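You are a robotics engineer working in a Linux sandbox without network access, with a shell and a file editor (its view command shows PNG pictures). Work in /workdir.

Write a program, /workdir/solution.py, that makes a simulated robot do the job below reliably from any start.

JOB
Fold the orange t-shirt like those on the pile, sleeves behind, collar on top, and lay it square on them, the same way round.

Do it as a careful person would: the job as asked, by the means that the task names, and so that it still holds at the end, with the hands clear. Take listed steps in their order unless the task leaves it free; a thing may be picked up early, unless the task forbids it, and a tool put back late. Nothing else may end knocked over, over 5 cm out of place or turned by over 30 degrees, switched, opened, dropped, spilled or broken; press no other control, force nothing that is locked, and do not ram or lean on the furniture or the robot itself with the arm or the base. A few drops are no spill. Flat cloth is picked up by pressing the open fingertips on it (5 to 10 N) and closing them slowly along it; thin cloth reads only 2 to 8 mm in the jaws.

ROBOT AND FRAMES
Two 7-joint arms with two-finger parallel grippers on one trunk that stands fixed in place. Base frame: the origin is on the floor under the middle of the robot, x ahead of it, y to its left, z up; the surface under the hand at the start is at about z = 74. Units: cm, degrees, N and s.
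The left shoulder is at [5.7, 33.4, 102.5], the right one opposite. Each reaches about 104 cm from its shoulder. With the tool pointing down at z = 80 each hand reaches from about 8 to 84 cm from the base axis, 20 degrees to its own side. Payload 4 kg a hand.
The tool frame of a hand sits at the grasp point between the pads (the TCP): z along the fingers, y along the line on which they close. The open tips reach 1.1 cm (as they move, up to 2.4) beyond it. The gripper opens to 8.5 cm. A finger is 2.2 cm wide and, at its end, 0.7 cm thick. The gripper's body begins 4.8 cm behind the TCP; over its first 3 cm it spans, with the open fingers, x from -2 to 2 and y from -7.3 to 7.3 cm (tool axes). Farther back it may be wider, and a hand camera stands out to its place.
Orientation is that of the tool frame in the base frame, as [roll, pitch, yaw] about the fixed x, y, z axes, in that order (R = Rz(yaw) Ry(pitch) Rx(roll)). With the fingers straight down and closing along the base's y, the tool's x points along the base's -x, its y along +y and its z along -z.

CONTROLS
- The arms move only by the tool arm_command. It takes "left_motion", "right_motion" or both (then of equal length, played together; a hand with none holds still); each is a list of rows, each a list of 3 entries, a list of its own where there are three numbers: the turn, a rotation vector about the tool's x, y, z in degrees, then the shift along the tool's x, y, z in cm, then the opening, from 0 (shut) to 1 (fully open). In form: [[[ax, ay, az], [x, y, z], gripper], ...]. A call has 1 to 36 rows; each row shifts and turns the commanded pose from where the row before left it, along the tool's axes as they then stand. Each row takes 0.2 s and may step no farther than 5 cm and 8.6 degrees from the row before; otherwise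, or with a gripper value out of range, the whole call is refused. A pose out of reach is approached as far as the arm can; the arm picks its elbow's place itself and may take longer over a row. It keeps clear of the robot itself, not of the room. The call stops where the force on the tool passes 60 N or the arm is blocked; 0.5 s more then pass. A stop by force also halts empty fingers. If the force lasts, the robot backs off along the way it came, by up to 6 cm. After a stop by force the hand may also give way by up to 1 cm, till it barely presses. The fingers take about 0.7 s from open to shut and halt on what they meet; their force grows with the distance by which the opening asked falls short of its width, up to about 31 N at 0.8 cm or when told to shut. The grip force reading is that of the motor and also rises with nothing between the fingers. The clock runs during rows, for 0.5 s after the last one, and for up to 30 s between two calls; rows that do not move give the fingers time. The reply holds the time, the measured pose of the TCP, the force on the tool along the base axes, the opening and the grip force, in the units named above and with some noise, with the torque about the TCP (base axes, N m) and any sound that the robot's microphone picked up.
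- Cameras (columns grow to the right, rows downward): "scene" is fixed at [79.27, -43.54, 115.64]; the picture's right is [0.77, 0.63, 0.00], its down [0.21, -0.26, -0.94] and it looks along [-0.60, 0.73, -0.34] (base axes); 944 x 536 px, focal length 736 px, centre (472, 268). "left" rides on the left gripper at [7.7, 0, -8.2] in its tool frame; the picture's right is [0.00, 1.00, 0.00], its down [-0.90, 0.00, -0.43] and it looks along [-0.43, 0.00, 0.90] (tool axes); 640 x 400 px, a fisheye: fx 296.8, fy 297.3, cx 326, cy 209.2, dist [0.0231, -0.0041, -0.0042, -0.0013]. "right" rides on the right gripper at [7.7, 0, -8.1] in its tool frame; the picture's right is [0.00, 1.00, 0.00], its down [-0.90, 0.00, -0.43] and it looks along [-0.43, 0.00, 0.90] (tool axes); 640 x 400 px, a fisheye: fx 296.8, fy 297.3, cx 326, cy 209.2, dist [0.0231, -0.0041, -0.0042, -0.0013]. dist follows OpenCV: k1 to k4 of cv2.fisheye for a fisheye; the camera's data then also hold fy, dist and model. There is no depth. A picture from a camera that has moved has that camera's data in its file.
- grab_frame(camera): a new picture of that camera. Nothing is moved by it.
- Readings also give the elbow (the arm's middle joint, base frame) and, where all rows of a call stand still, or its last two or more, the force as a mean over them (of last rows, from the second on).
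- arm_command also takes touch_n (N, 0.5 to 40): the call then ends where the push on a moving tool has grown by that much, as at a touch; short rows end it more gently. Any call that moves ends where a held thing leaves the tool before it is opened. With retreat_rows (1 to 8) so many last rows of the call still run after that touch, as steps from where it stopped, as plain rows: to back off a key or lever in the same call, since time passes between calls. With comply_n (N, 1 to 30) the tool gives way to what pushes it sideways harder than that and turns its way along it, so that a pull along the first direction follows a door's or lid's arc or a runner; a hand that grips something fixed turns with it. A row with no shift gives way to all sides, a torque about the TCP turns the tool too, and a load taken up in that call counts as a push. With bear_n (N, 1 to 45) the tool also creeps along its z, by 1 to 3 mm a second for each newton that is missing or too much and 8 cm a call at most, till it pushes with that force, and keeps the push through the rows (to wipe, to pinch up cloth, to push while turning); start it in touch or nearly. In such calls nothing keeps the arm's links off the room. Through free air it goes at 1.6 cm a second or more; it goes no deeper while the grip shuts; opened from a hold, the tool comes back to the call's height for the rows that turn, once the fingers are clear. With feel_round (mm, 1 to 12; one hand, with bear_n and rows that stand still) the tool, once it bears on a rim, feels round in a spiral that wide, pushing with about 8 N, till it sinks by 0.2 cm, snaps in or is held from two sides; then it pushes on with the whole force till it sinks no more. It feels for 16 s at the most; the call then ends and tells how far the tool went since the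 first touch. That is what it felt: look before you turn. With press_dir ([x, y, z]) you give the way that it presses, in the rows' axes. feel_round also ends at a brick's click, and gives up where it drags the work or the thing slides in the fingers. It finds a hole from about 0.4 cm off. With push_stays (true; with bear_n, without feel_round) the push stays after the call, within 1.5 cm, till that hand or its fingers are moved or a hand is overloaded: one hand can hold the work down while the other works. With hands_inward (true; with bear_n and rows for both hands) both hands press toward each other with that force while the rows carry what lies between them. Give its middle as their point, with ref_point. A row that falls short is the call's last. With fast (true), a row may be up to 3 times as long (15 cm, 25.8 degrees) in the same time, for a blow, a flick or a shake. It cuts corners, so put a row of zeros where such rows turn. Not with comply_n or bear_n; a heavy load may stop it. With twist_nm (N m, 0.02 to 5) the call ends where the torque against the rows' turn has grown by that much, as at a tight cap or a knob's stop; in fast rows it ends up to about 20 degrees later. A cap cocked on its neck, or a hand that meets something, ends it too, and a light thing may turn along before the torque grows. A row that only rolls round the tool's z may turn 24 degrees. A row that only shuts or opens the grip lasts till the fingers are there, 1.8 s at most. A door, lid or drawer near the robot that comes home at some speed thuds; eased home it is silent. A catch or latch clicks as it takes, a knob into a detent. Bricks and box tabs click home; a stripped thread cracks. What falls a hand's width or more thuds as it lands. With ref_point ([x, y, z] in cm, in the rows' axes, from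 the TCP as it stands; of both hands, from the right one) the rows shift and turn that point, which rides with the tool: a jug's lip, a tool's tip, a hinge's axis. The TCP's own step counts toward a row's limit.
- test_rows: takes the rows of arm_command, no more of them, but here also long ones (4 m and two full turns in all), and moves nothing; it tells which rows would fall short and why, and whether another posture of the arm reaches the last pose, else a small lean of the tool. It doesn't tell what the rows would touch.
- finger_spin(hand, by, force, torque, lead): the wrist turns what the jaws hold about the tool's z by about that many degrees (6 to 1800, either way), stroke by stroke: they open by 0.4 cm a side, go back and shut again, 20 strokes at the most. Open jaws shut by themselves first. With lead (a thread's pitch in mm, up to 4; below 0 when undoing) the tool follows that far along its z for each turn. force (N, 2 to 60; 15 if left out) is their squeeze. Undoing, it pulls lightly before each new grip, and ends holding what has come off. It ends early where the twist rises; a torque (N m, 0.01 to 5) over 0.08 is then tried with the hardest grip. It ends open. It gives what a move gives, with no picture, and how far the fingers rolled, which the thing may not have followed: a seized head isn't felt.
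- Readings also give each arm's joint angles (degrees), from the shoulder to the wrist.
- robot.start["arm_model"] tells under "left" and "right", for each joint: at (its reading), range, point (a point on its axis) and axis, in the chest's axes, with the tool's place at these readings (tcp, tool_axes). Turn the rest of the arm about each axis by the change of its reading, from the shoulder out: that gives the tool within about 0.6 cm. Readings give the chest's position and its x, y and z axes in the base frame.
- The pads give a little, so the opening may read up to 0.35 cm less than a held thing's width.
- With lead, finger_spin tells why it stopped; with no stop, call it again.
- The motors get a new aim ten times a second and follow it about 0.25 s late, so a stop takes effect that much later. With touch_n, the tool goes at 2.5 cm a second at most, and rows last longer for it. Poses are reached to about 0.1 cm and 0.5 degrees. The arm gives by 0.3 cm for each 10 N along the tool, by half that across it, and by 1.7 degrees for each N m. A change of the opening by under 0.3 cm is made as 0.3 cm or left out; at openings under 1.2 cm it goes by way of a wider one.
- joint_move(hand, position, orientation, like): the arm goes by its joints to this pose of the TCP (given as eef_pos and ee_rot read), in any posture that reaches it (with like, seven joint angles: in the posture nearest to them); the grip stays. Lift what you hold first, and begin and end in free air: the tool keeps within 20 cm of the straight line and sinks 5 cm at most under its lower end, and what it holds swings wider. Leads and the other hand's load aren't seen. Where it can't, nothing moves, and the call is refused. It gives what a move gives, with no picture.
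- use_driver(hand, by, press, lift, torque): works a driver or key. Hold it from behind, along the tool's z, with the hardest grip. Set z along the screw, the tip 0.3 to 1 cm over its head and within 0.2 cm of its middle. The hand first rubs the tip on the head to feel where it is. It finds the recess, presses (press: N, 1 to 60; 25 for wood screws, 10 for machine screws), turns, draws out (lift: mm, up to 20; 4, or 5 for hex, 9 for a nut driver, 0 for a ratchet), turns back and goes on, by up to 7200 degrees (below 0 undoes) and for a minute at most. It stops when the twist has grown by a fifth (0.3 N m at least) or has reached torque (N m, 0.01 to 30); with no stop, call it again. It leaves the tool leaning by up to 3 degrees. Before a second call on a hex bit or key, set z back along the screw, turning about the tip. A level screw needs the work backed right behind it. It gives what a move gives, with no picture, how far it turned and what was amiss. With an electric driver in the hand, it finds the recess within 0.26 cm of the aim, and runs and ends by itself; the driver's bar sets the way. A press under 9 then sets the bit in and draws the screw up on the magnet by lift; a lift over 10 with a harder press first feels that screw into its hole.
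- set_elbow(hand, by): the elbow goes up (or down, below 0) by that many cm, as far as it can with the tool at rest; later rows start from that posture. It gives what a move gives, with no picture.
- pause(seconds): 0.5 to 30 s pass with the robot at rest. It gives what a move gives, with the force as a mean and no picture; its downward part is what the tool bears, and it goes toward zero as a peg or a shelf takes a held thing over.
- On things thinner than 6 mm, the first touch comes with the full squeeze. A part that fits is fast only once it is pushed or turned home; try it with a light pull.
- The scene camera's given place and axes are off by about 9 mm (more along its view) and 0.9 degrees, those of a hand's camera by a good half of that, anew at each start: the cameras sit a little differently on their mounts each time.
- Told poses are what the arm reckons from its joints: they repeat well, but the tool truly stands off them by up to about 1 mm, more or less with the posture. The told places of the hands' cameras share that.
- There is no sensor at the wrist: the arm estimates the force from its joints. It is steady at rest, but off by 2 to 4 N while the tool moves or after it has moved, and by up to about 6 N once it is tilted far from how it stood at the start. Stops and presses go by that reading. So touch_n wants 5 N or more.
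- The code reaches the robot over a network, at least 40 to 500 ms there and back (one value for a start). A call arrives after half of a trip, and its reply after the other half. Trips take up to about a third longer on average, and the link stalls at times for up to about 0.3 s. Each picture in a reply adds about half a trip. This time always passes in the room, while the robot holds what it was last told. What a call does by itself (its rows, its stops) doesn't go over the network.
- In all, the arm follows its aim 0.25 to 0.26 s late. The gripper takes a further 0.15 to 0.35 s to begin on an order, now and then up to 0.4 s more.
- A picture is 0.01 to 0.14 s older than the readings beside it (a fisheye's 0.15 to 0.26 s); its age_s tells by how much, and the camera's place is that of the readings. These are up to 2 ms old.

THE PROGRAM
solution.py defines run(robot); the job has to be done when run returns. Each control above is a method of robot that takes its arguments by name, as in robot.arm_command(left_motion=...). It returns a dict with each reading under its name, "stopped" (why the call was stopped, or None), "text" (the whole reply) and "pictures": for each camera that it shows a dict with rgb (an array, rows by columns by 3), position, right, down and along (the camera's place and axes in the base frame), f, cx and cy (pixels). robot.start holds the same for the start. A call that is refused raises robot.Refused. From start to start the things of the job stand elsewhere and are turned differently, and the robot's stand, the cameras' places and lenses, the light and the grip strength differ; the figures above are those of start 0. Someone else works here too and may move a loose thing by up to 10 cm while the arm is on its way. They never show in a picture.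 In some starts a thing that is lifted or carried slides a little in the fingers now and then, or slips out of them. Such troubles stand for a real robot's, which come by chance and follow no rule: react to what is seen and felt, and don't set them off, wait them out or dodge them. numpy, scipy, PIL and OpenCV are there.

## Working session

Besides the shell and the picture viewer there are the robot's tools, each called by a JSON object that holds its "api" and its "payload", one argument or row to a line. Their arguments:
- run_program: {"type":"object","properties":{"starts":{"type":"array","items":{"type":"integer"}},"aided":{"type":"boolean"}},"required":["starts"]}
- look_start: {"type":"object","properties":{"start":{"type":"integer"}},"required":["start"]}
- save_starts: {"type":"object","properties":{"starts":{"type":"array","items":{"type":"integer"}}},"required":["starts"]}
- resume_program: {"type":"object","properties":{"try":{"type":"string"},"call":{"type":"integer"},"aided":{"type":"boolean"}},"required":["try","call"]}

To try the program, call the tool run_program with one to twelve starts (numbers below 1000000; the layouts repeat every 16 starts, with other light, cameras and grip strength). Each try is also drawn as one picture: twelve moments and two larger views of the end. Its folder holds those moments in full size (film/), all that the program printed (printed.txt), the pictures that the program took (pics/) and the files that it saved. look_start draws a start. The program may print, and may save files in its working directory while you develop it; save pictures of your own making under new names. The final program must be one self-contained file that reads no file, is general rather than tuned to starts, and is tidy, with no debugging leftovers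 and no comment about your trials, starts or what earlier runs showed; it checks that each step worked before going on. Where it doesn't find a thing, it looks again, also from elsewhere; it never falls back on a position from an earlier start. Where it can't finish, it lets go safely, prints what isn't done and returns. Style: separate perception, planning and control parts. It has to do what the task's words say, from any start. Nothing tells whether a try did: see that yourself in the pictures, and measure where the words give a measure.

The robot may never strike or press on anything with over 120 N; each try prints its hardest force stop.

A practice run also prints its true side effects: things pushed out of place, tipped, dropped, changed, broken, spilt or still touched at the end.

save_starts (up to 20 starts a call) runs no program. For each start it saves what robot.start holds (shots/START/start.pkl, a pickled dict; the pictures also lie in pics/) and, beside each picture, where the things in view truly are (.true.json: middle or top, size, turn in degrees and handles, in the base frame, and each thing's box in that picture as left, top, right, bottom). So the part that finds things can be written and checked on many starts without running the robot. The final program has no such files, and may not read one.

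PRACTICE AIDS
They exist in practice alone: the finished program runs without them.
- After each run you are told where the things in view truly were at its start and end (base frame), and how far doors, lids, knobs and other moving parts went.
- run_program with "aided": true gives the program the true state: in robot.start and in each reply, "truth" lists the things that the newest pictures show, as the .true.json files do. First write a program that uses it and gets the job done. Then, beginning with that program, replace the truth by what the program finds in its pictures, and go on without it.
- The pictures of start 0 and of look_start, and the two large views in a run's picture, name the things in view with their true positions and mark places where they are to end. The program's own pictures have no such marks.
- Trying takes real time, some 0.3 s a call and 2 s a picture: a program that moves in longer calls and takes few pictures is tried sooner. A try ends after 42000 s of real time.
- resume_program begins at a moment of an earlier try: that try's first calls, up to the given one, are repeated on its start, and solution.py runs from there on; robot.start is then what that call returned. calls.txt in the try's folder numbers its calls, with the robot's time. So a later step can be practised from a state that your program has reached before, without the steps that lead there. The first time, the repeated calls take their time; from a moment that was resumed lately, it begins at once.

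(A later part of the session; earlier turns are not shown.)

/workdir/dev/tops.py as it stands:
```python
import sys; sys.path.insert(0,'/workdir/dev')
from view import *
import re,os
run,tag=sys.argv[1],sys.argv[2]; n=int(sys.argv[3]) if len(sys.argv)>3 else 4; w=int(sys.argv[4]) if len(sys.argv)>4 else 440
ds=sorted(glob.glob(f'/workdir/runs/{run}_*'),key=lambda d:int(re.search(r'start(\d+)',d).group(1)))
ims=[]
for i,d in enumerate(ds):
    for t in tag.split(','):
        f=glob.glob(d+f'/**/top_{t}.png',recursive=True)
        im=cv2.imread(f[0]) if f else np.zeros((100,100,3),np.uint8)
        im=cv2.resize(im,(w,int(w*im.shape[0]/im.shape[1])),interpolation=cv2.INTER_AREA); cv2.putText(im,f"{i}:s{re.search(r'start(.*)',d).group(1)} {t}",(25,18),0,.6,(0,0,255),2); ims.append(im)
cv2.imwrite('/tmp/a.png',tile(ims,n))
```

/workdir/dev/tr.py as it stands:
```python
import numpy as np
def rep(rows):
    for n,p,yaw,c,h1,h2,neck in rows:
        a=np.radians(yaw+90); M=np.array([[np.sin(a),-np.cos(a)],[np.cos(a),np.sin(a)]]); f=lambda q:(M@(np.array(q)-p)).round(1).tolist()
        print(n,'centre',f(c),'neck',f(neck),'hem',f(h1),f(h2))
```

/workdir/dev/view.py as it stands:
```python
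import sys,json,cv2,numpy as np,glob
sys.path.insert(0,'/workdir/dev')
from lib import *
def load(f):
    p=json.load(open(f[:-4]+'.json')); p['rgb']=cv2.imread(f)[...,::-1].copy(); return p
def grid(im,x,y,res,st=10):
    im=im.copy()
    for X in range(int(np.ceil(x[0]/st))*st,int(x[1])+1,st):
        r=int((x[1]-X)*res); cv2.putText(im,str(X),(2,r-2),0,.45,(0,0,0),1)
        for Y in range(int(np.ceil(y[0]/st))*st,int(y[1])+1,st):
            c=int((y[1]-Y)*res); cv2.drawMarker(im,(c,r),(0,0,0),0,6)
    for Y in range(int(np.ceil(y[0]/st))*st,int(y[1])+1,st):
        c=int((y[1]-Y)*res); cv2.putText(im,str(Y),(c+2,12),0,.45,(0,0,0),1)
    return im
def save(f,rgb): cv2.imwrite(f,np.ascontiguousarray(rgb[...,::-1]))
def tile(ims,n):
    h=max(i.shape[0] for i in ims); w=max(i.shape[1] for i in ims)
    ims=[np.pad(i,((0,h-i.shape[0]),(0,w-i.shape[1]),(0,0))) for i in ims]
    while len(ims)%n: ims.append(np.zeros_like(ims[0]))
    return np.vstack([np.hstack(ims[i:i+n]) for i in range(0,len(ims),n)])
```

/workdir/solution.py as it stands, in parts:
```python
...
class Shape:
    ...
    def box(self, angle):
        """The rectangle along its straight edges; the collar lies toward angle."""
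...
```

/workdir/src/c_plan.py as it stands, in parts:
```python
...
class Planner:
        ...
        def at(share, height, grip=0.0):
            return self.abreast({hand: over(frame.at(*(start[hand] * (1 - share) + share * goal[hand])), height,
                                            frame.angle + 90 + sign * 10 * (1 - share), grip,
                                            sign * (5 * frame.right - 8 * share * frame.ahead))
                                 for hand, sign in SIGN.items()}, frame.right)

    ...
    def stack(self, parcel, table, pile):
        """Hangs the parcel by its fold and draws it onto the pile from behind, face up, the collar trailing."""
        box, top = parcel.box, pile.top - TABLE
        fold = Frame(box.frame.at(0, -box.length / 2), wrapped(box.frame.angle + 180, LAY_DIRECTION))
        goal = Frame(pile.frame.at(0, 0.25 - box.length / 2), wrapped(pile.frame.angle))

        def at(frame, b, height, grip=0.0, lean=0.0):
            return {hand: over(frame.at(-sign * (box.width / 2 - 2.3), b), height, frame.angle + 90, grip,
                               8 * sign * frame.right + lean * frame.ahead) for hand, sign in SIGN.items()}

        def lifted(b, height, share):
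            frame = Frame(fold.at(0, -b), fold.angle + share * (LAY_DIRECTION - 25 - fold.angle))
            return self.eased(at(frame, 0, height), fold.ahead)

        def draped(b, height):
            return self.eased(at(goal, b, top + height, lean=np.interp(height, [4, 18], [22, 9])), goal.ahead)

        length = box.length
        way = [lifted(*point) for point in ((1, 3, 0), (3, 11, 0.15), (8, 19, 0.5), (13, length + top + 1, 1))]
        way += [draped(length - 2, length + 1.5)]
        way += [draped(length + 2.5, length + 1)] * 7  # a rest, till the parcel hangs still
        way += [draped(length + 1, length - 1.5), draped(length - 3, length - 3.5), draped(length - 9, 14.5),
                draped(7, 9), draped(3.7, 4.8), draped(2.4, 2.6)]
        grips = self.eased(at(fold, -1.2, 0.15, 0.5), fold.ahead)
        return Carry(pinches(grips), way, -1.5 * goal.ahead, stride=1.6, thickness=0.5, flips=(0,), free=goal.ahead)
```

View /tmp/a.png

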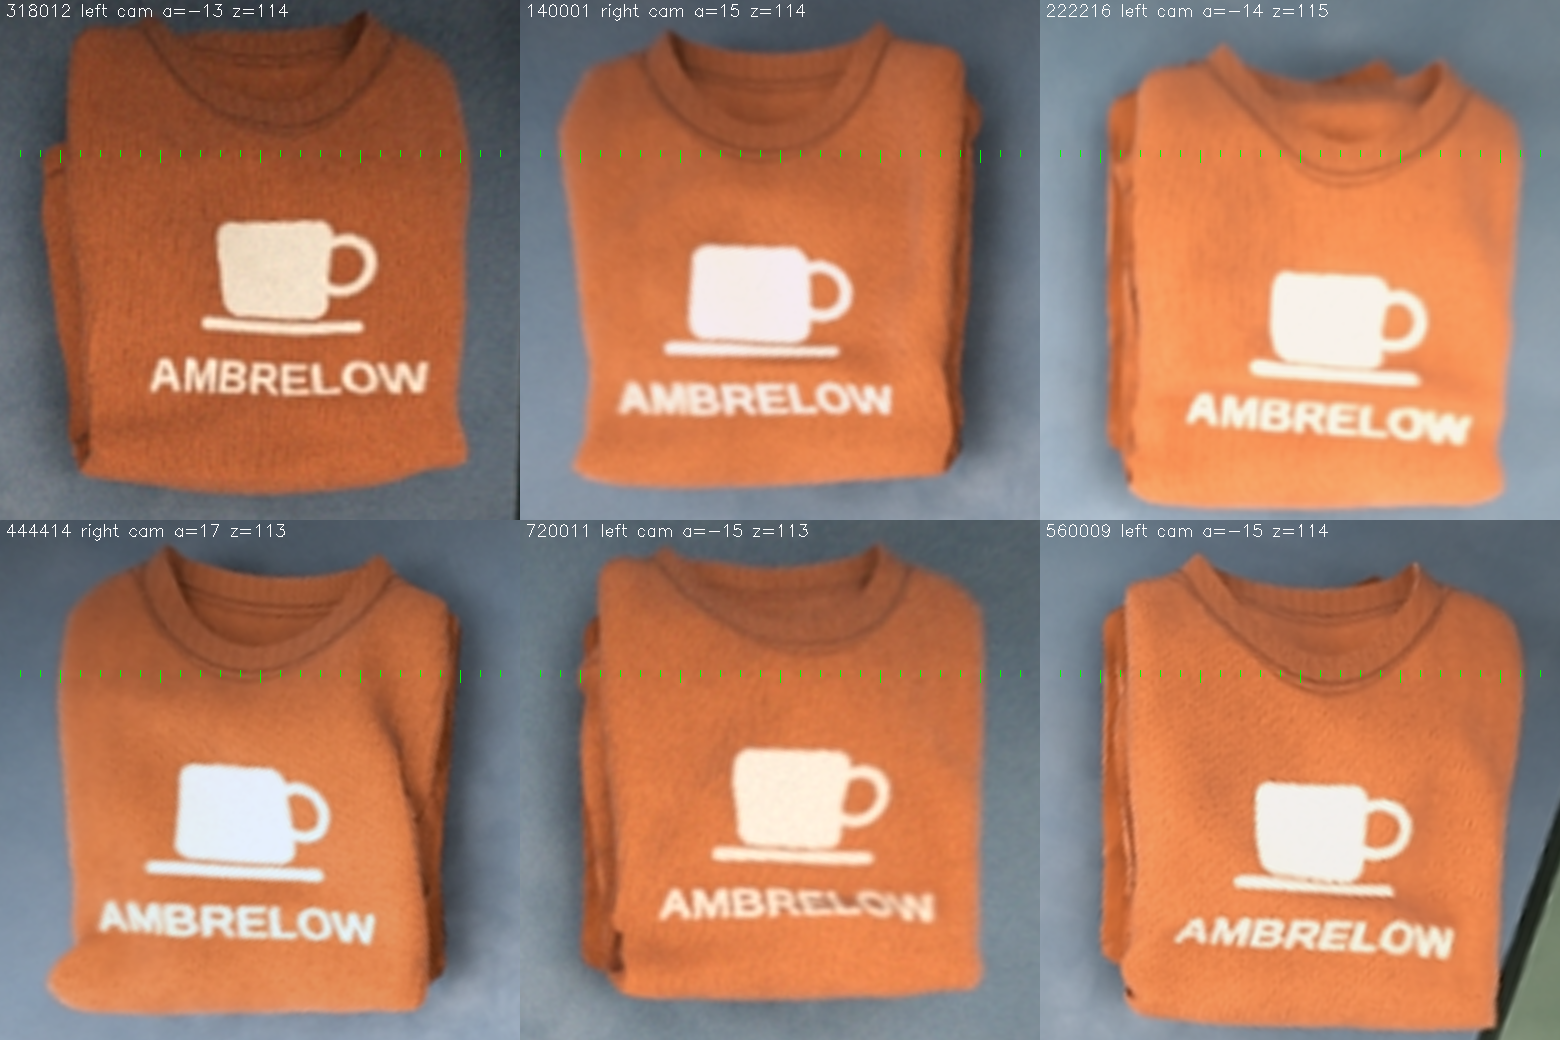

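View /workdir/runs/045_start222216/film.png

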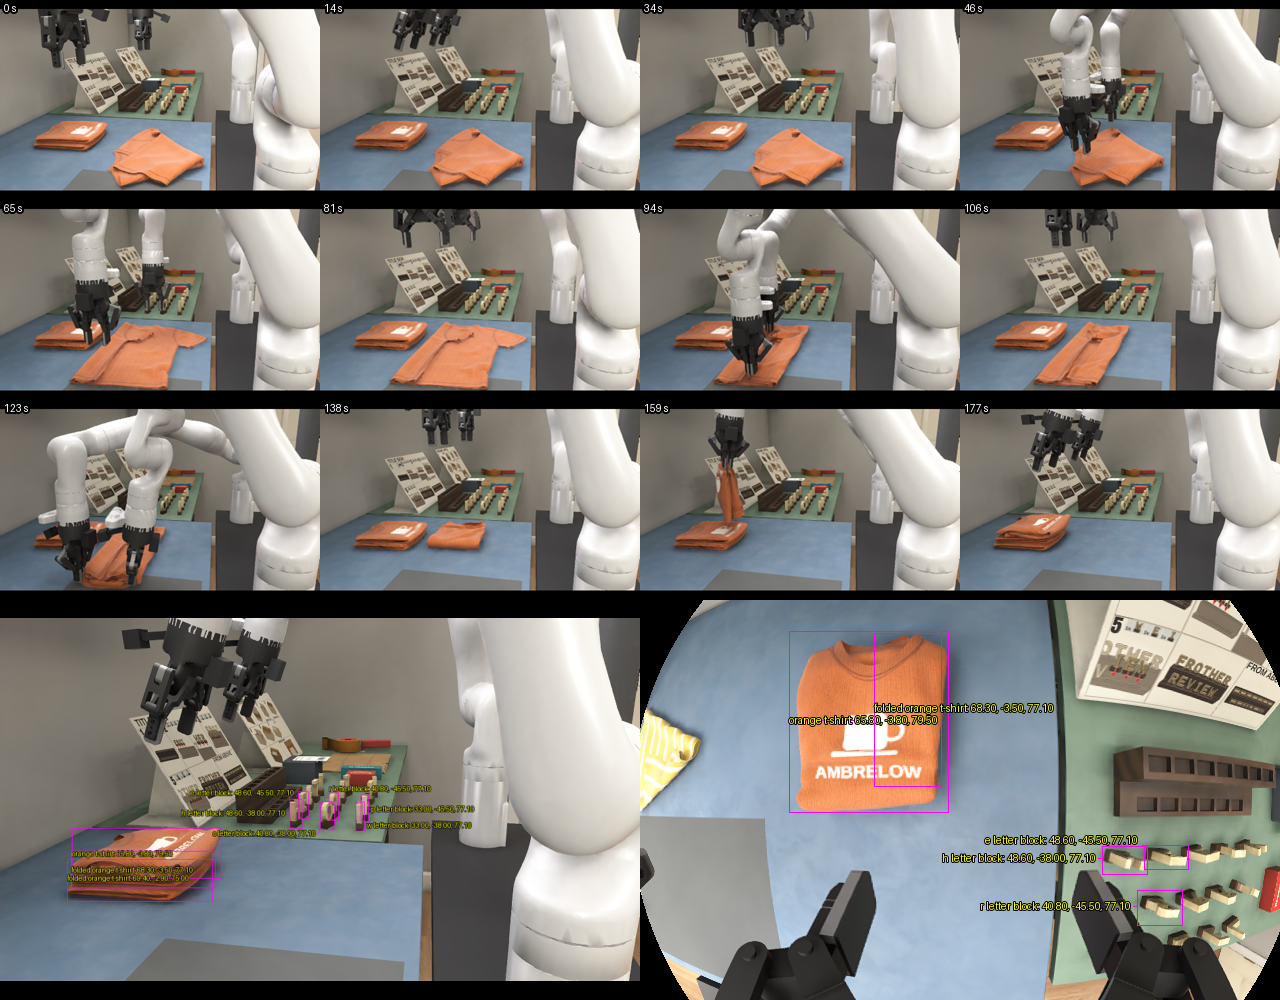

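```bash
cd /workdir && cp solution.py dev/final_044.py && python3 - <<'E'
p='src/c_plan.py'
s=open(p).read()
old="pile.frame.at(0, 0.25 - box.length / 2)"
assert old in s
s=s.replace(old,"pile.frame.at(0, 0.65 - box.length / 2)")
open(p,'w').write(s)
E
cat src/[a-d]_*.py > solution.py && diff solution.py dev/final_044.py; TURN=6 python3 dev/fake2.py 4 10 11 13 15 | grep -v q6
```

```text
819c819
<         goal = Frame(pile.frame.at(0, 0.65 - box.length / 2), wrapped(pile.frame.angle))
---
>         goal = Frame(pile.frame.at(0, 0.25 - box.length / 2), wrapped(pile.frame.angle))
The shirt lies folded on the pile.
4 [ 49. -20.] 23 [0,0]t0 [0,0]t0 | 33 [17,-1]t3 [7,4]t-5 | 45 [8,1]t-0 [-8,-1]t0
10 call 48 gap [14.   5.6 11.9] row [34 34 34] of 36
10 call 49 gap [14.1  5.7 12. ] row [0 0 0] of 36
The shirt lies folded on the pile.
10 [ 49. -16.] 23 [0,0]t0 [0,0]t0 | 33 [20,1]t2 [13,6]t-9 | 45 [8,1]t-0 [-8,-1]t0
The shirt lies folded on the pile.
11 [ 52. -20.] 23 [0,0]t0 [0,0]t0 | 33 [21,-1]t4 [11,5]t-7 | 45 [8,1]t-0 [-8,-1]t0
The shirt lies folded on the pile.
13 [ 51. -20.] 23 [0,0]t0 [0,0]t0 | 33 [19,-1]t3 [9,4]t-6 | 45 [8,1]t-0 [-8,-1]t0
The shirt lies folded on the pile.
15 [ 49. -20.] 23 [0,0]t0 [0,0]t0 | 33 [17,-1]t3 [7,4]t-5 | 45 [8,1]t-0 [-8,-1]t0
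```

{"api": "run_program", "payload": {
  "starts": [160010,176011,192013,208004,224008,240009,256012,272014,288015,304000,320003,336006]
}}

```text
start 160010: the program ran to its end; ended at 174 s after 77 calls; force stops 0; side effects: none; picture: runs/046_start160010/film.png
truly, at the start (base frame, cm): orange t-shirt middle [38.0, 7.5, 74.9], its own corners (two of the hem, then the upper outer ends) [[40.8, 9.1, 74.8], [48.2, 17.2, 75.5], [46.8, -14.7, 74.1], [47.9, 14.5, 74.8]], the middle of its top edge [50.3, 10.9, 74.2], 46% lying open; o letter block middle [45.8, -28.0, 77.1], turned -109.0 degrees; w letter block middle [38.0, -28.0, 77.1], turned -88.0 degrees; h letter block middle [53.6, -28.0, 77.1], turned -99.0 degrees; yellow bar towel middle [70.6, 60.1, 74.4], its own corners [[65.9, 78.7, 74.1], [73.0, 65.1, 74.3], [72.6, 52.0, 74.3], [65.7, 72.0, 74.2]], 44% lying open; r letter block middle [45.8, -35.5, 77.1], turned 83.0 degrees; p letter block middle [38.0, -35.5, 77.1], turned -75.0 degrees; e letter block middle [53.6, -35.5, 77.1], turned -95.0 degrees; folded orange t-shirt middle [74.1, 6.2, 77.1], turned -104.0 degrees; r letter block middle [45.8, -43.0, 77.1], turned -82.0 degrees; e letter block middle [53.6, -43.0, 77.1], turned -83.0 degrees
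truly, at the end (base frame, cm): orange t-shirt middle [73.6, 6.3, 79.5], its own corners (two of the hem, then the upper outer ends) [[83.5, 9.4, 78.6], [80.8, -2.6, 78.9], [79.4, 8.8, 80.8], [77.3, 1.5, 79.2]], the middle of its top edge [84.4, 3.4, 78.3], 28% lying open; folded orange t-shirt middle [74.1, 6.2, 77.1], turned -104.0 degrees; h letter block middle [53.6, -28.0, 77.1], turned -99.0 degrees; folded orange t-shirt middle [75.1, 6.1, 75.0], turned -106.0 degrees; o letter block middle [45.8, -28.0, 77.1], turned -109.0 degrees; e letter block middle [53.6, -35.5, 77.1], turned -95.0 degrees; w letter block middle [38.0, -28.0, 77.1], turned -88.0 degrees; r letter block middle [45.8, -35.5, 77.1], turned 83.0 degrees; p letter block middle [38.0, -35.5, 77.1], turned -75.0 degrees; stepped sign base middle [64.0, -43.0, 78.1], turned -90.0 degrees
The shirt lies folded on the pile.

start 176011: the program ran to its end; ended at 183 s after 77 calls; force stops 0; side effects: none; picture: runs/046_start176011/film.png
truly, at the start (base frame, cm): orange t-shirt middle [43.4, -9.8, 74.9], its own corners (two of the hem, then the upper outer ends) [[46.3, -8.3, 74.8], [54.1, -0.6, 75.5], [50.9, -32.4, 74.1], [53.6, -3.3, 74.8]], the middle of its top edge [55.8, -7.0, 74.2], 46% lying open; o letter block middle [50.8, -48.0, 77.1], turned -109.0 degrees; w letter block middle [43.0, -48.0, 77.1], turned -88.0 degrees; h letter block middle [58.6, -48.0, 77.1], turned -99.0 degrees; r letter block middle [50.8, -55.5, 77.1], turned 83.0 degrees; p letter block middle [43.0, -55.5, 77.1], turned -75.0 degrees; e letter block middle [58.6, -55.5, 77.1], turned -95.0 degrees; r letter block middle [50.8, -63.0, 77.1], turned -82.0 degrees;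 e letter block middle [43.0, -63.0, 77.1], turned 95.0 degrees; e letter block middle [58.6, -63.0, 77.1], turned -83.0 degrees; stepped sign base middle [69.0, -63.0, 78.1], turned -90.0 degrees; t letter block middle [58.6, -70.5, 77.1], turned -92.0 degrees; folded orange t-shirt middle [76.0, -12.4, 77.1], turned -81.0 degrees
truly, at the end (base frame, cm): orange t-shirt middle [75.3, -12.5, 79.6], its own corners (two of the hem, then the upper outer ends) [[83.1, -7.7, 79.0], [83.3, -14.5, 79.2], [81.0, -7.8, 80.5], [77.7, -15.8, 79.0]], the middle of its top edge [86.8, -9.5, 78.3], 27% lying open; folded orange t-shirt middle [76.0, -12.5, 77.1], turned -81.0 degrees; folded orange t-shirt middle [77.1, -11.3, 75.0], turned -83.0 degrees; h letter block middle [58.6, -48.0, 77.1], turned -99.0 degrees; o letter block middle [50.8, -48.0, 77.1], turned -109.0 degrees; w letter block middle [43.0, -48.0, 77.1], turned -88.0 degrees; e letter block middle [58.6, -55.5, 77.1], turned -95.0 degrees; r letter block middle [50.8, -55.5, 77.1], turned 83.0 degrees; p letter block middle [43.0, -55.5, 77.1], turned -75.0 degrees
The shirt lies folded on the pile.

start 192013: the program ran to its end; ended at 174 s after 77 calls; force stops 0; side effects: none; picture: runs/046_start192013/film.png
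truly, at the start (base frame, cm): orange t-shirt middle [45.3, -2.8, 74.9], its own corners (two of the hem, then the upper outer ends) [[48.2, -1.4, 74.8], [56.3, 5.9, 75.6], [52.0, -25.7, 74.1], [55.7, 3.3, 74.8]], the middle of its top edge [57.8, -0.5, 74.2], 46% lying open; w letter block middle [43.0, -38.0, 77.1], turned -88.0 degrees; o letter block middle [50.8, -38.0, 77.1], turned -109.0 degrees; h letter block middle [58.6, -38.0, 77.1], turned -99.0 degrees; p letter block middle [43.0, -45.5, 77.1], turned -75.0 degrees; r letter block middle [50.8, -45.5, 77.1], turned 83.0 degrees; folded orange t-shirt middle [76.4, -12.3, 77.1], turned -67.0 degrees; e letter block middle [58.6, -45.5, 77.1], turned -95.0 degrees; folded orange t-shirt middle [77.2, -11.6, 75.0], turned -70.0 degrees
truly, at the end (base frame, cm): orange t-shirt middle [75.5, -12.4, 79.5], its own corners (two of the hem, then the upper outer ends) [[80.8, -6.1, 78.7], [84.7, -14.9, 79.1], [79.3, -6.2, 79.9], [80.0, -14.0, 78.7]], the middle of its top edge [86.5, -6.6, 78.1], 29% lying open; h letter block middle [58.6, -38.0, 77.1], turned -99.0 degrees; o letter block middle [50.8, -38.0, 77.1], turned -109.0 degrees; folded orange t-shirt middle [76.4, -12.3, 77.1], turned -67.0 degrees; e letter block middle [58.6, -45.5, 77.1], turned -95.0 degrees; folded orange t-shirt middle [77.2, -11.6, 75.0], turned -70.0 degrees; w letter block middle [43.0, -38.0, 77.1], turned -88.0 degrees; r letter block middle [50.8, -45.5, 77.1], turned 83.0 degrees; p letter block middle [43.0, -45.5, 77.1], turned -75.0 degrees; e letter block middle [58.6, -53.0, 77.1], turned -83.0 degrees; stepped sign base middle [69.0, -53.0, 78.1], turned -90.0 degrees; r letter block middle [50.8, -53.0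, 77.1], turned -82.0 degrees; e letter block middle [43.0, -53.0, 77.1], turned 95.0 degrees; t letter block middle [58.6, -60.5, 77.1], turned -92.0 degrees
The shirt lies folded on the pile.

start 208004: the program ran to its end; ended at 186 s after 77 calls; force stops 0; side effects: none; picture: runs/046_start208004/film.png
truly, at the start (base frame, cm): orange t-shirt middle [39.0, -11.9, 74.9], its own corners (two of the hem, then the upper outer ends) [[41.7, -10.2, 74.8], [48.9, -1.9, 75.5], [48.4, -33.8, 74.1], [48.6, -4.6, 74.8]], the middle of its top edge [51.1, -8.1, 74.2], 46% lying open; o letter block middle [45.8, -48.0, 77.1], turned -109.0 degrees; h letter block middle [53.6, -48.0, 77.1], turned -99.0 degrees; w letter block middle [38.0, -48.0, 77.1], turned -88.0 degrees; r letter block middle [45.8, -55.5, 77.1], turned 83.0 degrees; e letter block middle [53.6, -55.5, 77.1], turned -95.0 degrees; p letter block middle [38.0, -55.5, 77.1], turned -75.0 degrees; r letter block middle [45.8, -63.0, 77.1], turned -82.0 degrees; e letter block middle [53.6, -63.0, 77.1], turned -83.0 degrees; e letter block middle [38.0, -63.0, 77.1], turned 95.0 degrees; stepped sign base middle [64.0, -63.0, 78.1], turned -90.0 degrees
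truly, at the end (base frame, cm): orange t-shirt middle [73.7, -11.5, 79.5], its own corners (two of the hem, then the upper outer ends) [[82.8, -8.8, 78.6], [82.4, -19.1, 78.6], [79.7, -7.9, 80.4], [77.2, -15.8, 79.2]], the middle of its top edge [85.2, -12.2, 78.3], 29% lying open; folded orange t-shirt middle [74.1, -11.5, 77.1], turned -95.0 degrees; folded orange t-shirt middle [75.0, -11.7, 75.0], turned -98.0 degrees; h letter block middle [53.6, -48.0, 77.1], turned -99.0 degrees; o letter block middle [45.8, -48.0, 77.1], turned -109.0 degrees; e letter block middle [53.6, -55.5, 77.1], turned -95.0 degrees; w letter block middle [38.0, -48.0, 77.1], turned -88.0 degrees; r letter block middle [45.8, -55.5, 77.1], turned 83.0 degrees
The shirt lies folded on the pile.

start 224008: the program ran to its end; ended at 191 s after 77 calls; force stops 0; side effects: none; picture: runs/046_start224008/film.png
truly, at the start (base frame, cm): orange t-shirt middle [34.2, 5.9, 74.9], its own corners (two of the hem, then the upper outer ends) [[37.1, 7.5, 74.8], [44.7, 15.3, 75.5], [42.4, -16.5, 74.1], [44.3, 12.7, 74.8]], the middle of its top edge [46.6, 9.0, 74.2], 46% lying open; h letter block middle [48.6, -38.0, 77.1], turned -99.0 degrees; o letter block middle [40.8, -38.0, 77.1], turned -109.0 degrees; folded orange t-shirt middle [68.3, -3.5, 77.1], turned -87.0 degrees; e letter block middle [48.6, -45.5, 77.1], turned -95.0 degrees; w letter block middle [33.0, -38.0, 77.1], turned -88.0 degrees; folded orange t-shirt middle [69.4, -2.9, 75.0], turned -89.0 degrees; r letter block middle [40.8, -45.5, 77.1], turned 83.0 degrees; p letter block middle [33.0, -45.5, 77.1], turned -75.0 degrees; yellow bar towel middle [65.6, 50.0, 74.4], its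 own corners [[60.9, 68.7, 74.1], [68.0, 55.0, 74.3], [67.6, 41.9, 74.3], [60.7, 62.0, 74.2]], 44% lying open; e letter block middle [48.6, -53.0, 77.1], turned -83.0 degrees; stepped sign base middle [59.0, -53.0, 78.1], turned -90.0 degrees
truly, at the end (base frame, cm): orange t-shirt middle [67.5, -3.4, 79.5], its own corners (two of the hem, then the upper outer ends) [[75.8, 2.4, 79.1], [76.9, -10.7, 78.8], [73.1, -0.1, 80.4], [72.2, -6.0, 79.1]], the middle of its top edge [79.0, -2.2, 78.3], 30% lying open; folded orange t-shirt middle [68.2, -3.5, 77.1], turned -87.0 degrees; folded orange t-shirt middle [69.4, -2.9, 75.0], turned -89.0 degrees; h letter block middle [48.6, -38.0, 77.1], turned -99.0 degrees; o letter block middle [40.8, -38.0, 77.1], turned -109.0 degrees; e letter block middle [48.6, -45.5, 77.1], turned -95.0 degrees; w letter block middle [33.0, -38.0, 77.1], turned -88.0 degrees; r letter block middle [40.8, -45.5, 77.1], turned 83.0 degrees; p letter block middle [33.0, -45.5, 77.1], turned -75.0 degrees
The shirt lies folded on the pile.

start 240009: the program ran to its end; ended at 170 s after 77 calls; force stops 0; side effects: none; picture: runs/046_start240009/film.png
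truly, at the start (base frame, cm): orange t-shirt middle [34.5, 4.4, 74.9], its own corners (two of the hem, then the upper outer ends) [[37.2, 6.2, 74.8], [44.1, 14.7, 75.5], [44.6, -17.3, 74.1], [43.9, 12.0, 74.8]], the middle of its top edge [46.6, 8.5, 74.2], 46% lying open; folded orange t-shirt middle [67.2, -12.7, 77.1], turned -71.0 degrees; h letter block middle [48.6, -38.0, 77.1], turned -99.0 degrees; o letter block middle [40.8, -38.0, 77.1], turned -109.0 degrees; folded orange t-shirt middle [68.1, -11.7, 75.0], turned -74.0 degrees; e letter block middle [48.6, -45.5, 77.1], turned -95.0 degrees; w letter block middle [33.0, -38.0, 77.1], turned -88.0 degrees; r letter block middle [40.8, -45.5, 77.1], turned 83.0 degrees; p letter block middle [33.0, -45.5, 77.1], turned -75.0 degrees; yellow bar towel middle [65.6, 50.0, 74.4], its own corners [[60.9, 68.7, 74.1], [68.0, 55.0, 74.3], [67.6, 41.9, 74.3], [60.7, 62.0, 74.2]], 44% lying open; e letter block middle [48.6, -53.0, 77.1], turned -83.0 degrees; stepped sign base middle [59.0, -53.0, 78.1], turned -90.0 degrees; r letter block middle [40.8, -53.0, 77.1], turned -82.0 degrees
truly, at the end (base frame, cm): orange t-shirt middle [66.3, -12.9, 79.5], its own corners (two of the hem, then the upper outer ends) [[73.4, -8.3, 78.8], [75.8, -16.8, 78.7], [69.0, -7.0, 80.6], [71.3, -14.3, 79.4]], the middle of its top edge [78.0, -9.6, 78.3], 29% lying open; h letter block middle [48.6, -38.0, 77.1], turned -99.0 degrees; o letter block middle [40.8, -38.0, 77.1], turned -109.0 degrees; folded orange t-shirt middle [67.2, -12.7, 77.1], turned -71.0 degrees; e letter block middle [48.6, -45.5, 77.1], turned -95.0 degrees; folded orange t-shirt middle [68.1, -11.7, 75.0], turned -74.0 degrees; r letter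 block middle [40.8, -45.5, 77.1], turned 83.0 degrees; w letter block middle [33.0, -38.0, 77.1], turned -88.0 degrees; e letter block middle [48.6, -53.0, 77.1], turned -83.0 degrees; p letter block middle [33.0, -45.5, 77.1], turned -75.0 degrees; stepped sign base middle [59.0, -53.0, 78.1], turned -90.0 degrees; r letter block middle [40.8, -53.0, 77.1], turned -82.0 degrees; e letter block middle [33.0, -53.0, 77.1], turned 95.0 degrees; t letter block middle [48.6, -60.5, 77.1], turned -92.0 degrees; leaflet middle [80.9, -53.0, 87.3], turned -90.0 degrees
The shirt lies folded on the pile.

start 256012: the program ran to its end; ended at 188 s after 77 calls; force stops 0; side effects: none; picture: runs/046_start256012/film.png
truly, at the start (base frame, cm): orange t-shirt middle [33.4, 13.5, 74.9], its own corners (two of the hem, then the upper outer ends) [[36.2, 15.1, 74.8], [43.8, 23.0, 75.5], [41.8, -8.9, 74.1], [43.4, 20.3, 74.8]], the middle of its top edge [45.7, 16.7, 74.2], 46% lying open; folded orange t-shirt middle [68.6, -2.1, 77.1], turned -88.0 degrees; h letter block middle [48.6, -28.0, 77.1], turned -99.0 degrees; folded orange t-shirt middle [69.6, -1.6, 75.0], turned -90.0 degrees; o letter block middle [40.8, -28.0, 77.1], turned -109.0 degrees; e letter block middle [48.6, -35.5, 77.1], turned -95.0 degrees; w letter block middle [33.0, -28.0, 77.1], turned -88.0 degrees; r letter block middle [40.8, -35.5, 77.1], turned 83.0 degrees; yellow bar towel middle [65.6, 60.0, 74.4], its own corners [[60.9, 78.7, 74.1], [68.0, 65.0, 74.3], [67.6, 51.9, 74.3], [60.7, 72.0, 74.2]], 44% lying open; p letter block middle [33.0, -35.5, 77.1], turned -75.0 degrees; e letter block middle [48.6, -43.0, 77.1], turned -83.0 degrees; stepped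 sign base middle [59.0, -43.0, 78.1], turned -90.0 degrees; r letter block middle [40.8, -43.0, 77.1], turned -82.0 degrees; e letter block middle [33.0, -43.0, 77.1], turned 95.0 degrees
truly, at the end (base frame, cm): orange t-shirt middle [67.9, -2.4, 79.5], its own corners (two of the hem, then the upper outer ends) [[75.2, 2.7, 78.7], [76.7, -8.3, 78.9], [74.1, -0.2, 80.5], [71.3, -6.0, 79.7]], the middle of its top edge [79.8, -2.6, 78.3], 30% lying open; h letter block middle [48.6, -28.0, 77.1], turned -99.0 degrees; o letter block middle [40.8, -28.0, 77.1], turned -109.0 degrees; folded orange t-shirt middle [68.6, -2.1, 77.1], turned -88.0 degrees; e letter block middle [48.6, -35.5, 77.1], turned -95.0 degrees; folded orange t-shirt middle [69.6, -1.6, 75.0], turned -90.0 degrees; r letter block middle [40.8, -35.5, 77.1], turned 83.0 degrees; w letter block middle [33.0, -28.0, 77.1], turned -88.0 degrees; stepped sign base middle [59.0, -43.0, 78.1], turned -90.0 degrees; e letter block middle [48.6, -43.0, 77.1], turned -83.0 degrees; p letter block middle [33.0, -35.5, 77.1], turned -75.0 degrees; r letter block middle [40.8, -43.0, 77.1], turned -82.0 degrees; e letter block middle [33.0, -43.0, 77.1], turned 95.0 degrees; leaflet middle [80.9, -43.0, 87.3], turned -90.0 degrees; t letter block middle [48.6, -50.5, 77.1], turned -92.0 degrees
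The shirt lies folded on the pile.

start 272014: the program ran to its end; ended at 233 s after 98 calls; force stops 0; side effects: none; picture: runs/046_start272014/film.png
truly, at the start (base frame, cm): orange t-shirt middle [39.2, 2.9, 74.9], its own corners (two of the hem, then the upper outer ends) [[41.9, 4.7, 74.8], [49.2, 12.9, 75.6], [48.5, -19.0, 74.1], [48.9, 10.2, 74.8]], the middle of its top edge [51.4, 6.7, 74.2], 46% lying open; o letter block middle [45.8, -38.0, 77.1], turned -109.0 degrees; h letter block middle [53.6, -38.0, 77.1], turned -99.0 degrees; w letter block middle [38.0, -38.0, 77.1], turned -88.0 degrees; r letter block middle [45.8, -45.5, 77.1], turned 83.0 degrees; e letter block middle [53.6, -45.5, 77.1], turned -95.0 degrees; p letter block middle [38.0, -45.5, 77.1], turned -75.0 degrees; r letter block middle [45.8, -53.0, 77.1], turned -82.0 degrees; folded orange t-shirt middle [72.4, -7.4, 77.1], turned -114.0 degrees; e letter block middle [53.6, -53.0, 77.1], turned -83.0 degrees; e letter block middle [38.0, -53.0, 77.1], turned 96.0 degrees; folded orange t-shirt middle [73.3, -7.0, 75.0], turned -117.0 degrees; stepped sign base middle [64.0, -53.0, 78.1], turned -90.0 degrees; t letter block middle [53.6, -60.5, 77.1], turned -92.0 degrees
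truly, at the end (base frame, cm): orange t-shirt middle [72.5, -7.6, 79.4], its own corners (two of the hem, then the upper outer ends) [[83.4, -6.4, 79.3], [77.7, -17.9, 79.1], [78.9, -7.6, 80.6], [75.4, -13.2, 78.7]], the middle of its top edge [82.6, -11.6, 78.3], 29% lying open; folded orange t-shirt middle [72.4, -7.4, 77.1], turned -114.0 degrees; folded orange t-shirt middle [73.3, -7.0, 75.0], turned -117.0 degrees; h letter block middle [53.6, -38.0, 77.1], turned -99.0 degrees; o letter block middle [45.8, -38.0, 77.1], turned -109.0 degrees; w letter block middle [38.0, -38.0, 77.1], turned -88.0 degrees; e letter block middle [53.6, -45.5, 77.1], turned -95.0 degrees
The shirt lies folded on the pile.

start 288015: the program ran to its end; ended at 176 s after 77 calls; force stops 0; side effects: none; picture: runs/046_start288015/film.png
truly, at the start (base frame, cm): orange t-shirt middle [39.9, 5.5, 74.9], its own corners (two of the hem, then the upper outer ends) [[42.8, 7.0, 74.8], [50.6, 14.7, 75.5], [47.4, -17.1, 74.1], [50.1, 12.0, 74.8]], the middle of its top edge [52.3, 8.3, 74.2], 46% lying open; o letter block middle [45.8, -33.0, 77.1], turned -109.0 degrees; w letter block middle [38.0, -33.0, 77.1], turned -88.0 degrees; h letter block middle [53.6, -33.0, 77.1], turned -99.0 degrees; folded orange t-shirt middle [74.6, -7.7, 77.1], turned -96.0 degrees; yellow bar towel middle [70.6, 55.0, 74.4], its own corners [[65.9, 73.7, 74.1], [73.0, 60.0, 74.3], [72.6, 46.9, 74.3], [65.7, 67.0, 74.2]], 44% lying open; r letter block middle [45.8, -40.5, 77.1], turned 83.0 degrees; folded orange t-shirt middle [75.6, -7.9, 75.0], turned -99.0 degrees; p letter block middle [38.0, -40.5, 77.1], turned -75.0 degrees; e letter block middle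 [53.6, -40.5, 77.1], turned -95.0 degrees
truly, at the end (base frame, cm): orange t-shirt middle [74.3, -7.7, 79.6], its own corners (two of the hem, then the upper outer ends) [[84.0, -4.9, 79.1], [82.4, -13.7, 78.9], [79.0, -3.6, 80.9], [77.1, -12.4, 79.9]], the middle of its top edge [86.0, -8.6, 78.1], 28% lying open; h letter block middle [53.6, -33.0, 77.1], turned -99.0 degrees; folded orange t-shirt middle [74.6, -7.7, 77.1], turned -96.0 degrees; o letter block middle [45.8, -33.0, 77.1], turned -109.0 degrees; e letter block middle [53.6, -40.5, 77.1], turned -95.0 degrees; folded orange t-shirt middle [75.6, -7.9, 75.0], turned -99.0 degrees; r letter block middle [45.8, -40.5, 77.1], turned 83.0 degrees; w letter block middle [38.0, -33.0, 77.1], turned -88.0 degrees; stepped sign base middle [64.0, -48.0, 78.1], turned -90.0 degrees; e letter block middle [53.6, -48.0, 77.1], turned -83.0 degrees; p letter block middle [38.0, -40.5, 77.1], turned -75.0 degrees; r letter block middle [45.8, -48.0, 77.1], turned -82.0 degrees; leaflet middle [85.9, -48.0, 87.3], turned -90.0 degrees; e letter block middle [38.0, -48.0, 77.1], turned 95.0 degrees; t letter block middle [53.6, -55.5, 77.1], turned -92.0 degrees
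The shirt lies folded on the pile.

start 304000: the program ran to its end; ended at 183 s after 77 calls; force stops 0; side effects: none; picture: runs/046_start304000/film.png
truly, at the start (base frame, cm): orange t-shirt middle [39.6, 1.7, 74.9], its own corners (two of the hem, then the upper outer ends) [[42.4, 3.5, 74.8], [49.3, 11.9, 75.5], [49.6, -20.0, 74.1], [49.1, 9.2, 74.8]], the middle of its top edge [51.7, 5.7, 74.2], 46% lying open; o letter block middle [45.8, -33.0, 77.1], turned -109.0 degrees; w letter block middle [38.0, -33.0, 77.1], turned -88.0 degrees; h letter block middle [53.6, -33.0, 77.1], turned -99.0 degrees; folded orange t-shirt middle [70.8, -4.6, 77.1], turned -79.0 degrees; r letter block middle [45.8, -40.5, 77.1], turned 83.0 degrees; p letter block middle [38.0, -40.5, 77.1], turned -75.0 degrees; folded orange t-shirt middle [71.8, -3.4, 75.0], turned -81.0 degrees; e letter block middle [53.6, -40.5, 77.1], turned -95.0 degrees
truly, at the end (base frame, cm): orange t-shirt middle [69.6, -4.5, 79.6], its own corners (two of the hem, then the upper outer ends) [[77.2, 0.9, 79.1], [80.1, -7.3, 78.6], [73.3, 0.8, 80.7], [73.1, -5.3, 80.3]], the middle of its top edge [81.2, -2.4, 78.3], 28% lying open; h letter block middle [53.6, -33.0, 77.1], turned -99.0 degrees; o letter block middle [45.8, -33.0, 77.1], turned -109.0 degrees; folded orange t-shirt middle [70.8, -4.6, 77.1], turned -79.0 degrees; folded orange t-shirt middle [71.8, -3.4, 75.0], turned -81.0 degrees; e letter block middle [53.6, -40.5, 77.1], turned -95.0 degrees; w letter block middle [38.0, -33.0, 77.1], turned -88.0 degrees; r letter block middle [45.8, -40.5, 77.1], turned 83.0 degrees; p letter block middle [38.0, -40.5, 77.1], turned -75.0 degrees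; e letter block middle [53.6, -48.0, 77.1], turned -83.0 degrees; stepped sign base middle [64.0, -48.0, 78.1], turned -90.0 degrees; r letter block middle [45.8, -48.0, 77.1], turned -82.0 degrees; e letter block middle [38.0, -48.0, 77.1], turned 95.0 degrees
The shirt lies folded on the pile.

start 320003: the program ran to its end; ended at 167 s after 77 calls; force stops 0; side effects: none; picture: runs/046_start320003/film.png
truly, at the start (base frame, cm): orange t-shirt middle [42.1, 5.6, 74.9], its own corners (two of the hem, then the upper outer ends) [[44.9, 7.2, 74.8], [52.6, 15.0, 75.6], [50.1, -16.9, 74.1], [52.2, 12.3, 74.8]], the middle of its top edge [54.5, 8.6, 74.2], 46% lying open; o letter block middle [45.8, -38.0, 77.1], turned -109.0 degrees; w letter block middle [38.0, -38.0, 77.1], turned -88.0 degrees; h letter block middle [53.6, -38.0, 77.1], turned -99.0 degrees; folded orange t-shirt middle [71.8, -7.1, 77.1], turned -65.0 degrees; folded orange t-shirt middle [72.5, -6.5, 75.0], turned -67.0 degrees; r letter block middle [45.8, -45.5, 77.1], turned 83.0 degrees; p letter block middle [38.0, -45.5, 77.1], turned -75.0 degrees; yellow bar towel middle [70.6, 50.1, 74.4], its own corners [[65.9, 68.7, 74.1], [73.0, 55.1, 74.3], [72.6, 42.0, 74.3], [65.7, 62.0, 74.2]], 44% lying open; e letter block middle [53.6, -45.5, 77.1], turned -95.0 degrees
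truly, at the end (base frame, cm): orange t-shirt middle [71.6, -7.1, 79.5], its own corners (two of the hem, then the upper outer ends) [[76.2, 1.0, 78.5], [81.9, -7.6, 78.9], [76.1, -1.9, 80.2], [75.7, -6.7, 79.3]], the middle of its top edge [81.8, -1.0, 78.0], 30% lying open; h letter block middle [53.6, -38.0, 77.1], turned -99.0 degrees; folded orange t-shirt middle [71.8, -7.1, 77.1], turned -65.0 degrees; o letter block middle [45.8, -38.0, 77.1], turned -109.0 degrees; folded orange t-shirt middle [72.5, -6.5, 75.0], turned -67.0 degrees; e letter block middle [53.6, -45.5, 77.1], turned -95.0 degrees; w letter block middle [38.0, -38.0, 77.1], turned -88.0 degrees; r letter block middle [45.8, -45.5, 77.1], turned 83.0 degrees; p letter block middle [38.0, -45.5, 77.1], turned -75.0 degrees; e letter block middle [53.6, -53.0, 77.1], turned -83.0 degrees; stepped sign base middle [64.0, -53.0, 78.1], turned -90.0 degrees; r letter block middle [45.8, -53.0, 77.1], turned -82.0 degrees
The shirt lies folded on the pile.

start 336006: the program ran to its end; ended at 178 s after 77 calls; force stops 0; side effects: none; picture: runs/046_start336006/film.png
truly, at the start (base frame, cm): orange t-shirt middle [35.7, -12.6, 74.9], its own corners (two of the hem, then the upper outer ends) [[38.5, -10.8, 74.8], [45.6, -2.5, 75.5], [45.4, -34.4, 74.1], [45.3, -5.2, 74.8]], the middle of its top edge [47.8, -8.7, 74.2], 46% lying open; h letter block middle [48.6, -48.0, 77.1], turned -99.0 degrees; o letter block middle [40.8, -48.0, 77.1], turned -109.0 degrees; e letter block middle [48.6, -55.5, 77.1], turned -95.0 degrees; r letter block middle [40.8, -55.5, 77.1], turned 83.0 degrees; w letter block middle [33.0, -48.0, 77.1], turned -88.0 degrees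; e letter block middle [48.6, -63.0, 77.1], turned -83.0 degrees; stepped sign base middle [59.0, -63.0, 78.1], turned -90.0 degrees; folded orange t-shirt middle [68.3, -21.0, 77.1], turned -74.0 degrees; p letter block middle [33.0, -55.5, 77.1], turned -75.0 degrees; r letter block middle [40.8, -63.0, 77.1], turned -82.0 degrees; folded orange t-shirt middle [69.2, -19.8, 75.0], turned -76.0 degrees; e letter block middle [33.0, -63.0, 77.1], turned 96.0 degrees; t letter block middle [48.6, -70.5, 77.1], turned -92.0 degrees; yellow bar towel middle [65.6, 40.1, 74.4], its own corners [[60.9, 58.7, 74.1], [68.0, 45.1, 74.3], [67.6, 32.0, 74.3], [60.7, 52.0, 74.2]], 44% lying open; leaflet middle [80.9, -63.0, 87.3], turned -90.0 degrees
truly, at the end (base frame, cm): orange t-shirt middle [67.3, -21.3, 79.5], its own corners (two of the hem, then the upper outer ends) [[73.9, -15.0, 78.4], [75.6, -23.2, 78.8], [72.4, -16.2, 80.6], [72.0, -23.7, 79.1]], the middle of its top edge [79.1, -18.5, 78.3], 29% lying open; h letter block middle [48.6, -48.0, 77.1], turned -99.0 degrees; o letter block middle [40.8, -48.0, 77.1], turned -109.0 degrees; folded orange t-shirt middle [68.3, -21.0, 77.1], turned -74.0 degrees; e letter block middle [48.6, -55.5, 77.1], turned -95.0 degrees; folded orange t-shirt middle [69.2, -19.8, 75.0], turned -76.0 degrees; w letter block middle [33.0, -48.0, 77.1], turned -88.0 degrees; r letter block middle [40.8, -55.5, 77.1], turned 83.0 degrees; e letter block middle [48.6, -63.0, 77.1], turned -83.0 degrees; p letter block middle [33.0, -55.5, 77.1], turned -75.0 degrees; stepped sign base middle [59.0, -63.0, 78.1], turned -90.0 degrees; r letter block middle [40.8, -63.0, 77.1], turned -82.0 degrees; e letter block middle [33.0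, -63.0, 77.1], turned 96.0 degrees; leaflet middle [80.9, -63.0, 87.3], turned -90.0 degrees
The shirt lies folded on the pile.
```

```bash
cd /workdir && python3 dev/off.py 046; python3 dev/tops.py 046 d 4 400; python3 - <<'E'
import sys; sys.path.insert(0,'dev')
from tr import rep
rep([
(160010,[74.1,6.2],-104,[73.6,6.3],[83.5,9.4],[80.8,-2.6],[84.4,3.4]),
(176011,[76.0,-12.5],-81,[75.3,-12.5],[83.1,-7.7],[83.3,-14.5],[86.8,-9.5]),
(192013,[76.4,-12.3],-67,[75.5,-12.4],[80.8,-6.1],[84.7,-14.9],[86.5,-6.6]),
(208004,[74.1,-11.5],-95,[73.7,-11.5],[82.8,-8.8],[82.4,-19.1],[85.2,-12.2]),
(224008,[68.2,-3.5],-87,[67.5,-3.4],[75.8,2.4],[76.9,-10.7],[79.0,-2.2]),
(240009,[67.2,-12.7],-71,[66.3,-12.9],[73.4,-8.3],[75.8,-16.8],[78.0,-9.6]),
(256012,[68.6,-2.1],-88,[67.9,-2.4],[75.2,2.7],[76.7,-8.3],[79.8,-2.6]),
(272014,[72.4,-7.4],-114,[72.5,-7.6],[83.4,-6.4],[77.7,-17.9],[82.6,-11.6]),
(288015,[74.6,-7.7],-96,[74.3,-7.7],[84.0,-4.9],[82.4,-13.7],[86.0,-8.6]),
(304000,[70.8,-4.6],-79,[69.6,-4.5],[77.2,0.9],[80.1,-7.3],[81.2,-2.4]),
(320003,[71.8,-7.1],-65,[71.6,-7.1],[76.2,1.0],[81.9,-7.6],[81.8,-1.0]),
(336006,[68.3,-21.0],-74,[67.3,-21.3],[73.9,-15.0],[75.6,-23.2],[79.1,-18.5]),
])
E
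cut -c1-220 runs/046_start272014/calls.txt | sed -n 40,100p
```

```text
160010 n12 L [42.1,42.3] S [-9.2,9.5,-7.1,9.5] P [4.1,18.1,21.4] F [0.1,0.4,-0.9,1.1,0.4,2.7] miss [0.8] ok
176011 n12 L [42.2,42.3] S [-9.1,8.6,-8.1,8.6] P [4.8,17.7,21.7] F [0.3,-0.1,2.3,-0.5,-0.7,3.3] miss [1.0] ok
192013 n12 L [42.2,42.5] S [-8.7,9.1,-7.9,9.1] P [2.9,17.6,22.1] F [0.0,-0.2,0.6,0.1,-0.4,3.4] miss [0.6] ok
208004 n12 L [42.5,42.7] S [-9.6,8.4,-8.1,8.4] P [4.0,17.7,21.8] F [0.3,0.1,-0.9,0.9,-0.0,2.8] miss [0.9] ok
224008 n12 L [42.2,42.4] S [-9.4,9.4,-8.3,9.4] P [4.5,18.5,21.7] F [0.1,-0.1,0.3,1.7,0.0,2.9] miss [1.0] ok
240009 n12 L [42.5,42.5] S [-9.6,8.9,-7.3,8.9] P [4.1,17.9,22.1] F [0.1,-0.1,-1.7,0.7,0.2,2.8] miss [0.8] ok
256012 n12 L [42.5,42.5] S [-9.6,9.3,-8.2,9.3] P [2.2,18.7,21.7] F [0.4,-0.1,-2.8,1.7,-0.2,2.8] miss [1.7] ok
272014 n16 Trouble('the pile is not in view') ok
288015 n12 L [42.5,42.4] S [-9.1,9.2,-7.8,9.2] P [4.1,18.4,21.7] F [0.3,-0.1,0.2,-0.1,-0.5,3.3] miss [0.4] ok
304000 n12 L [41.9,42.1] S [-9.2,9.1,-8.3,9.1] P [4.2,18.4,21.6] F [0.1,-0.2,0.9,0.5,-0.3,3.1] miss [0.5] ok
320003 n12 L [42.4,42.3] S [-8.4,9.6,-8.0,9.6] P [3.8,18.5,22.0] F [0.3,0.1,1.7,0.8,-0.5,3.1] miss [1.0] ok
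336006 n12 L [42.8,42.7] S [-9.7,8.7,-8.8,8.7] P [5.9,18.2,22.3] F [0.3,-0.2,-2.4,0.9,0.0,3.0] miss [1.2] ok
160010 centre [0.0, -0.5] neck [0.2, 10.7] hem [-5.4, 8.3] [6.9, 8.6]
176011 centre [-0.1, -0.7] neck [-1.3, 11.1] hem [-3.6, 7.8] [3.1, 6.9]
192013 centre [-0.3, -0.9] neck [-1.3, 11.5] hem [-4.0, 6.5] [5.6, 6.6]
208004 centre [0.0, -0.4] neck [-0.3, 11.1] hem [-3.4, 8.4] [6.8, 8.9]
224008 centre [-0.1, -0.7] neck [-0.7, 10.9] hem [-5.5, 7.9] [7.6, 8.3]
240009 centre [-0.1, -0.9] neck [0.6, 11.2] hem [-2.1, 7.3] [6.7, 6.8]
256012 centre [0.3, -0.7] neck [0.9, 11.2] hem [-4.6, 6.8] [6.5, 7.9]
272014 centre [0.1, 0.2] neck [-0.3, 11.0] hem [-5.4, 9.6] [7.4, 9.1]
288015 centre [0.0, -0.3] neck [-0.3, 11.4] hem [-3.8, 9.1] [5.2, 8.4]
304000 centre [-0.3, -1.2] neck [-0.2, 10.6] hem [-4.2, 7.3] [4.4, 8.6]
320003 centre [-0.1, -0.2] neck [-1.3, 11.6] hem [-5.5, 7.4] [4.7, 8.9]
336006 centre [0.0, -1.0] neck [0.6, 11.1] hem [-4.2, 7.0] [4.1, 6.4]
40 99.0 s joint_move
41 100.2 s joint_move
42 102.9 s arm_command
43 104.3 s arm_command
44 104.7 s grab_frame
45 105.5 s grab_frame
46 108.5 s arm_command
47 109.9 s arm_command
48 110.3 s grab_frame
49 111.0 s grab_frame
50 112.6 s joint_move
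51 113.8 s joint_move
52 116.6 s arm_command
53 118.3 s arm_command
54 125.5 s arm_command
55 129.8 s arm_command
56 132.6 s arm_command
57 134.9 s arm_command
58 136.2 s arm_command
59 136.8 s grab_frame
60 137.4 s grab_frame
61 143.9 s joint_move
62 150.3 s joint_move
63 153.8 s arm_command
64 155.1 s arm_command
65 155.6 s grab_frame
66 156.2 s grab_frame
67 158.4 s arm_command
68 161.8 s arm_command
69 166.7 s arm_command
70 174.0 s arm_command
71 176.8 s arm_command
72 178.2 s arm_command
73 178.6 s grab_frame
74 179.2 s grab_frame
75 181.6 s arm_command
76 182.9 s arm_command
77 183.4 s grab_frame
78 184.0 s grab_frame
79 185.9 s joint_move
80 188.4 s joint_move
81 191.4 s arm_command
82 192.8 s arm_command
83 193.3 s grab_frame
84 193.9 s grab_frame
85 196.2 s arm_command
86 199.9 s arm_command
87 208.1 s arm_command
88 216.3 s arm_command
89 218.7 s arm_command
90 221.6 s arm_command
91 225.9 s arm_command
92 227.3 s arm_command
93 227.7 s grab_frame
94 228.4 s grab_frame
95 230.4 s arm_command
96 231.8 s arm_command
97 232.3 s grab_frame
98 232.9 s grab_frame
```

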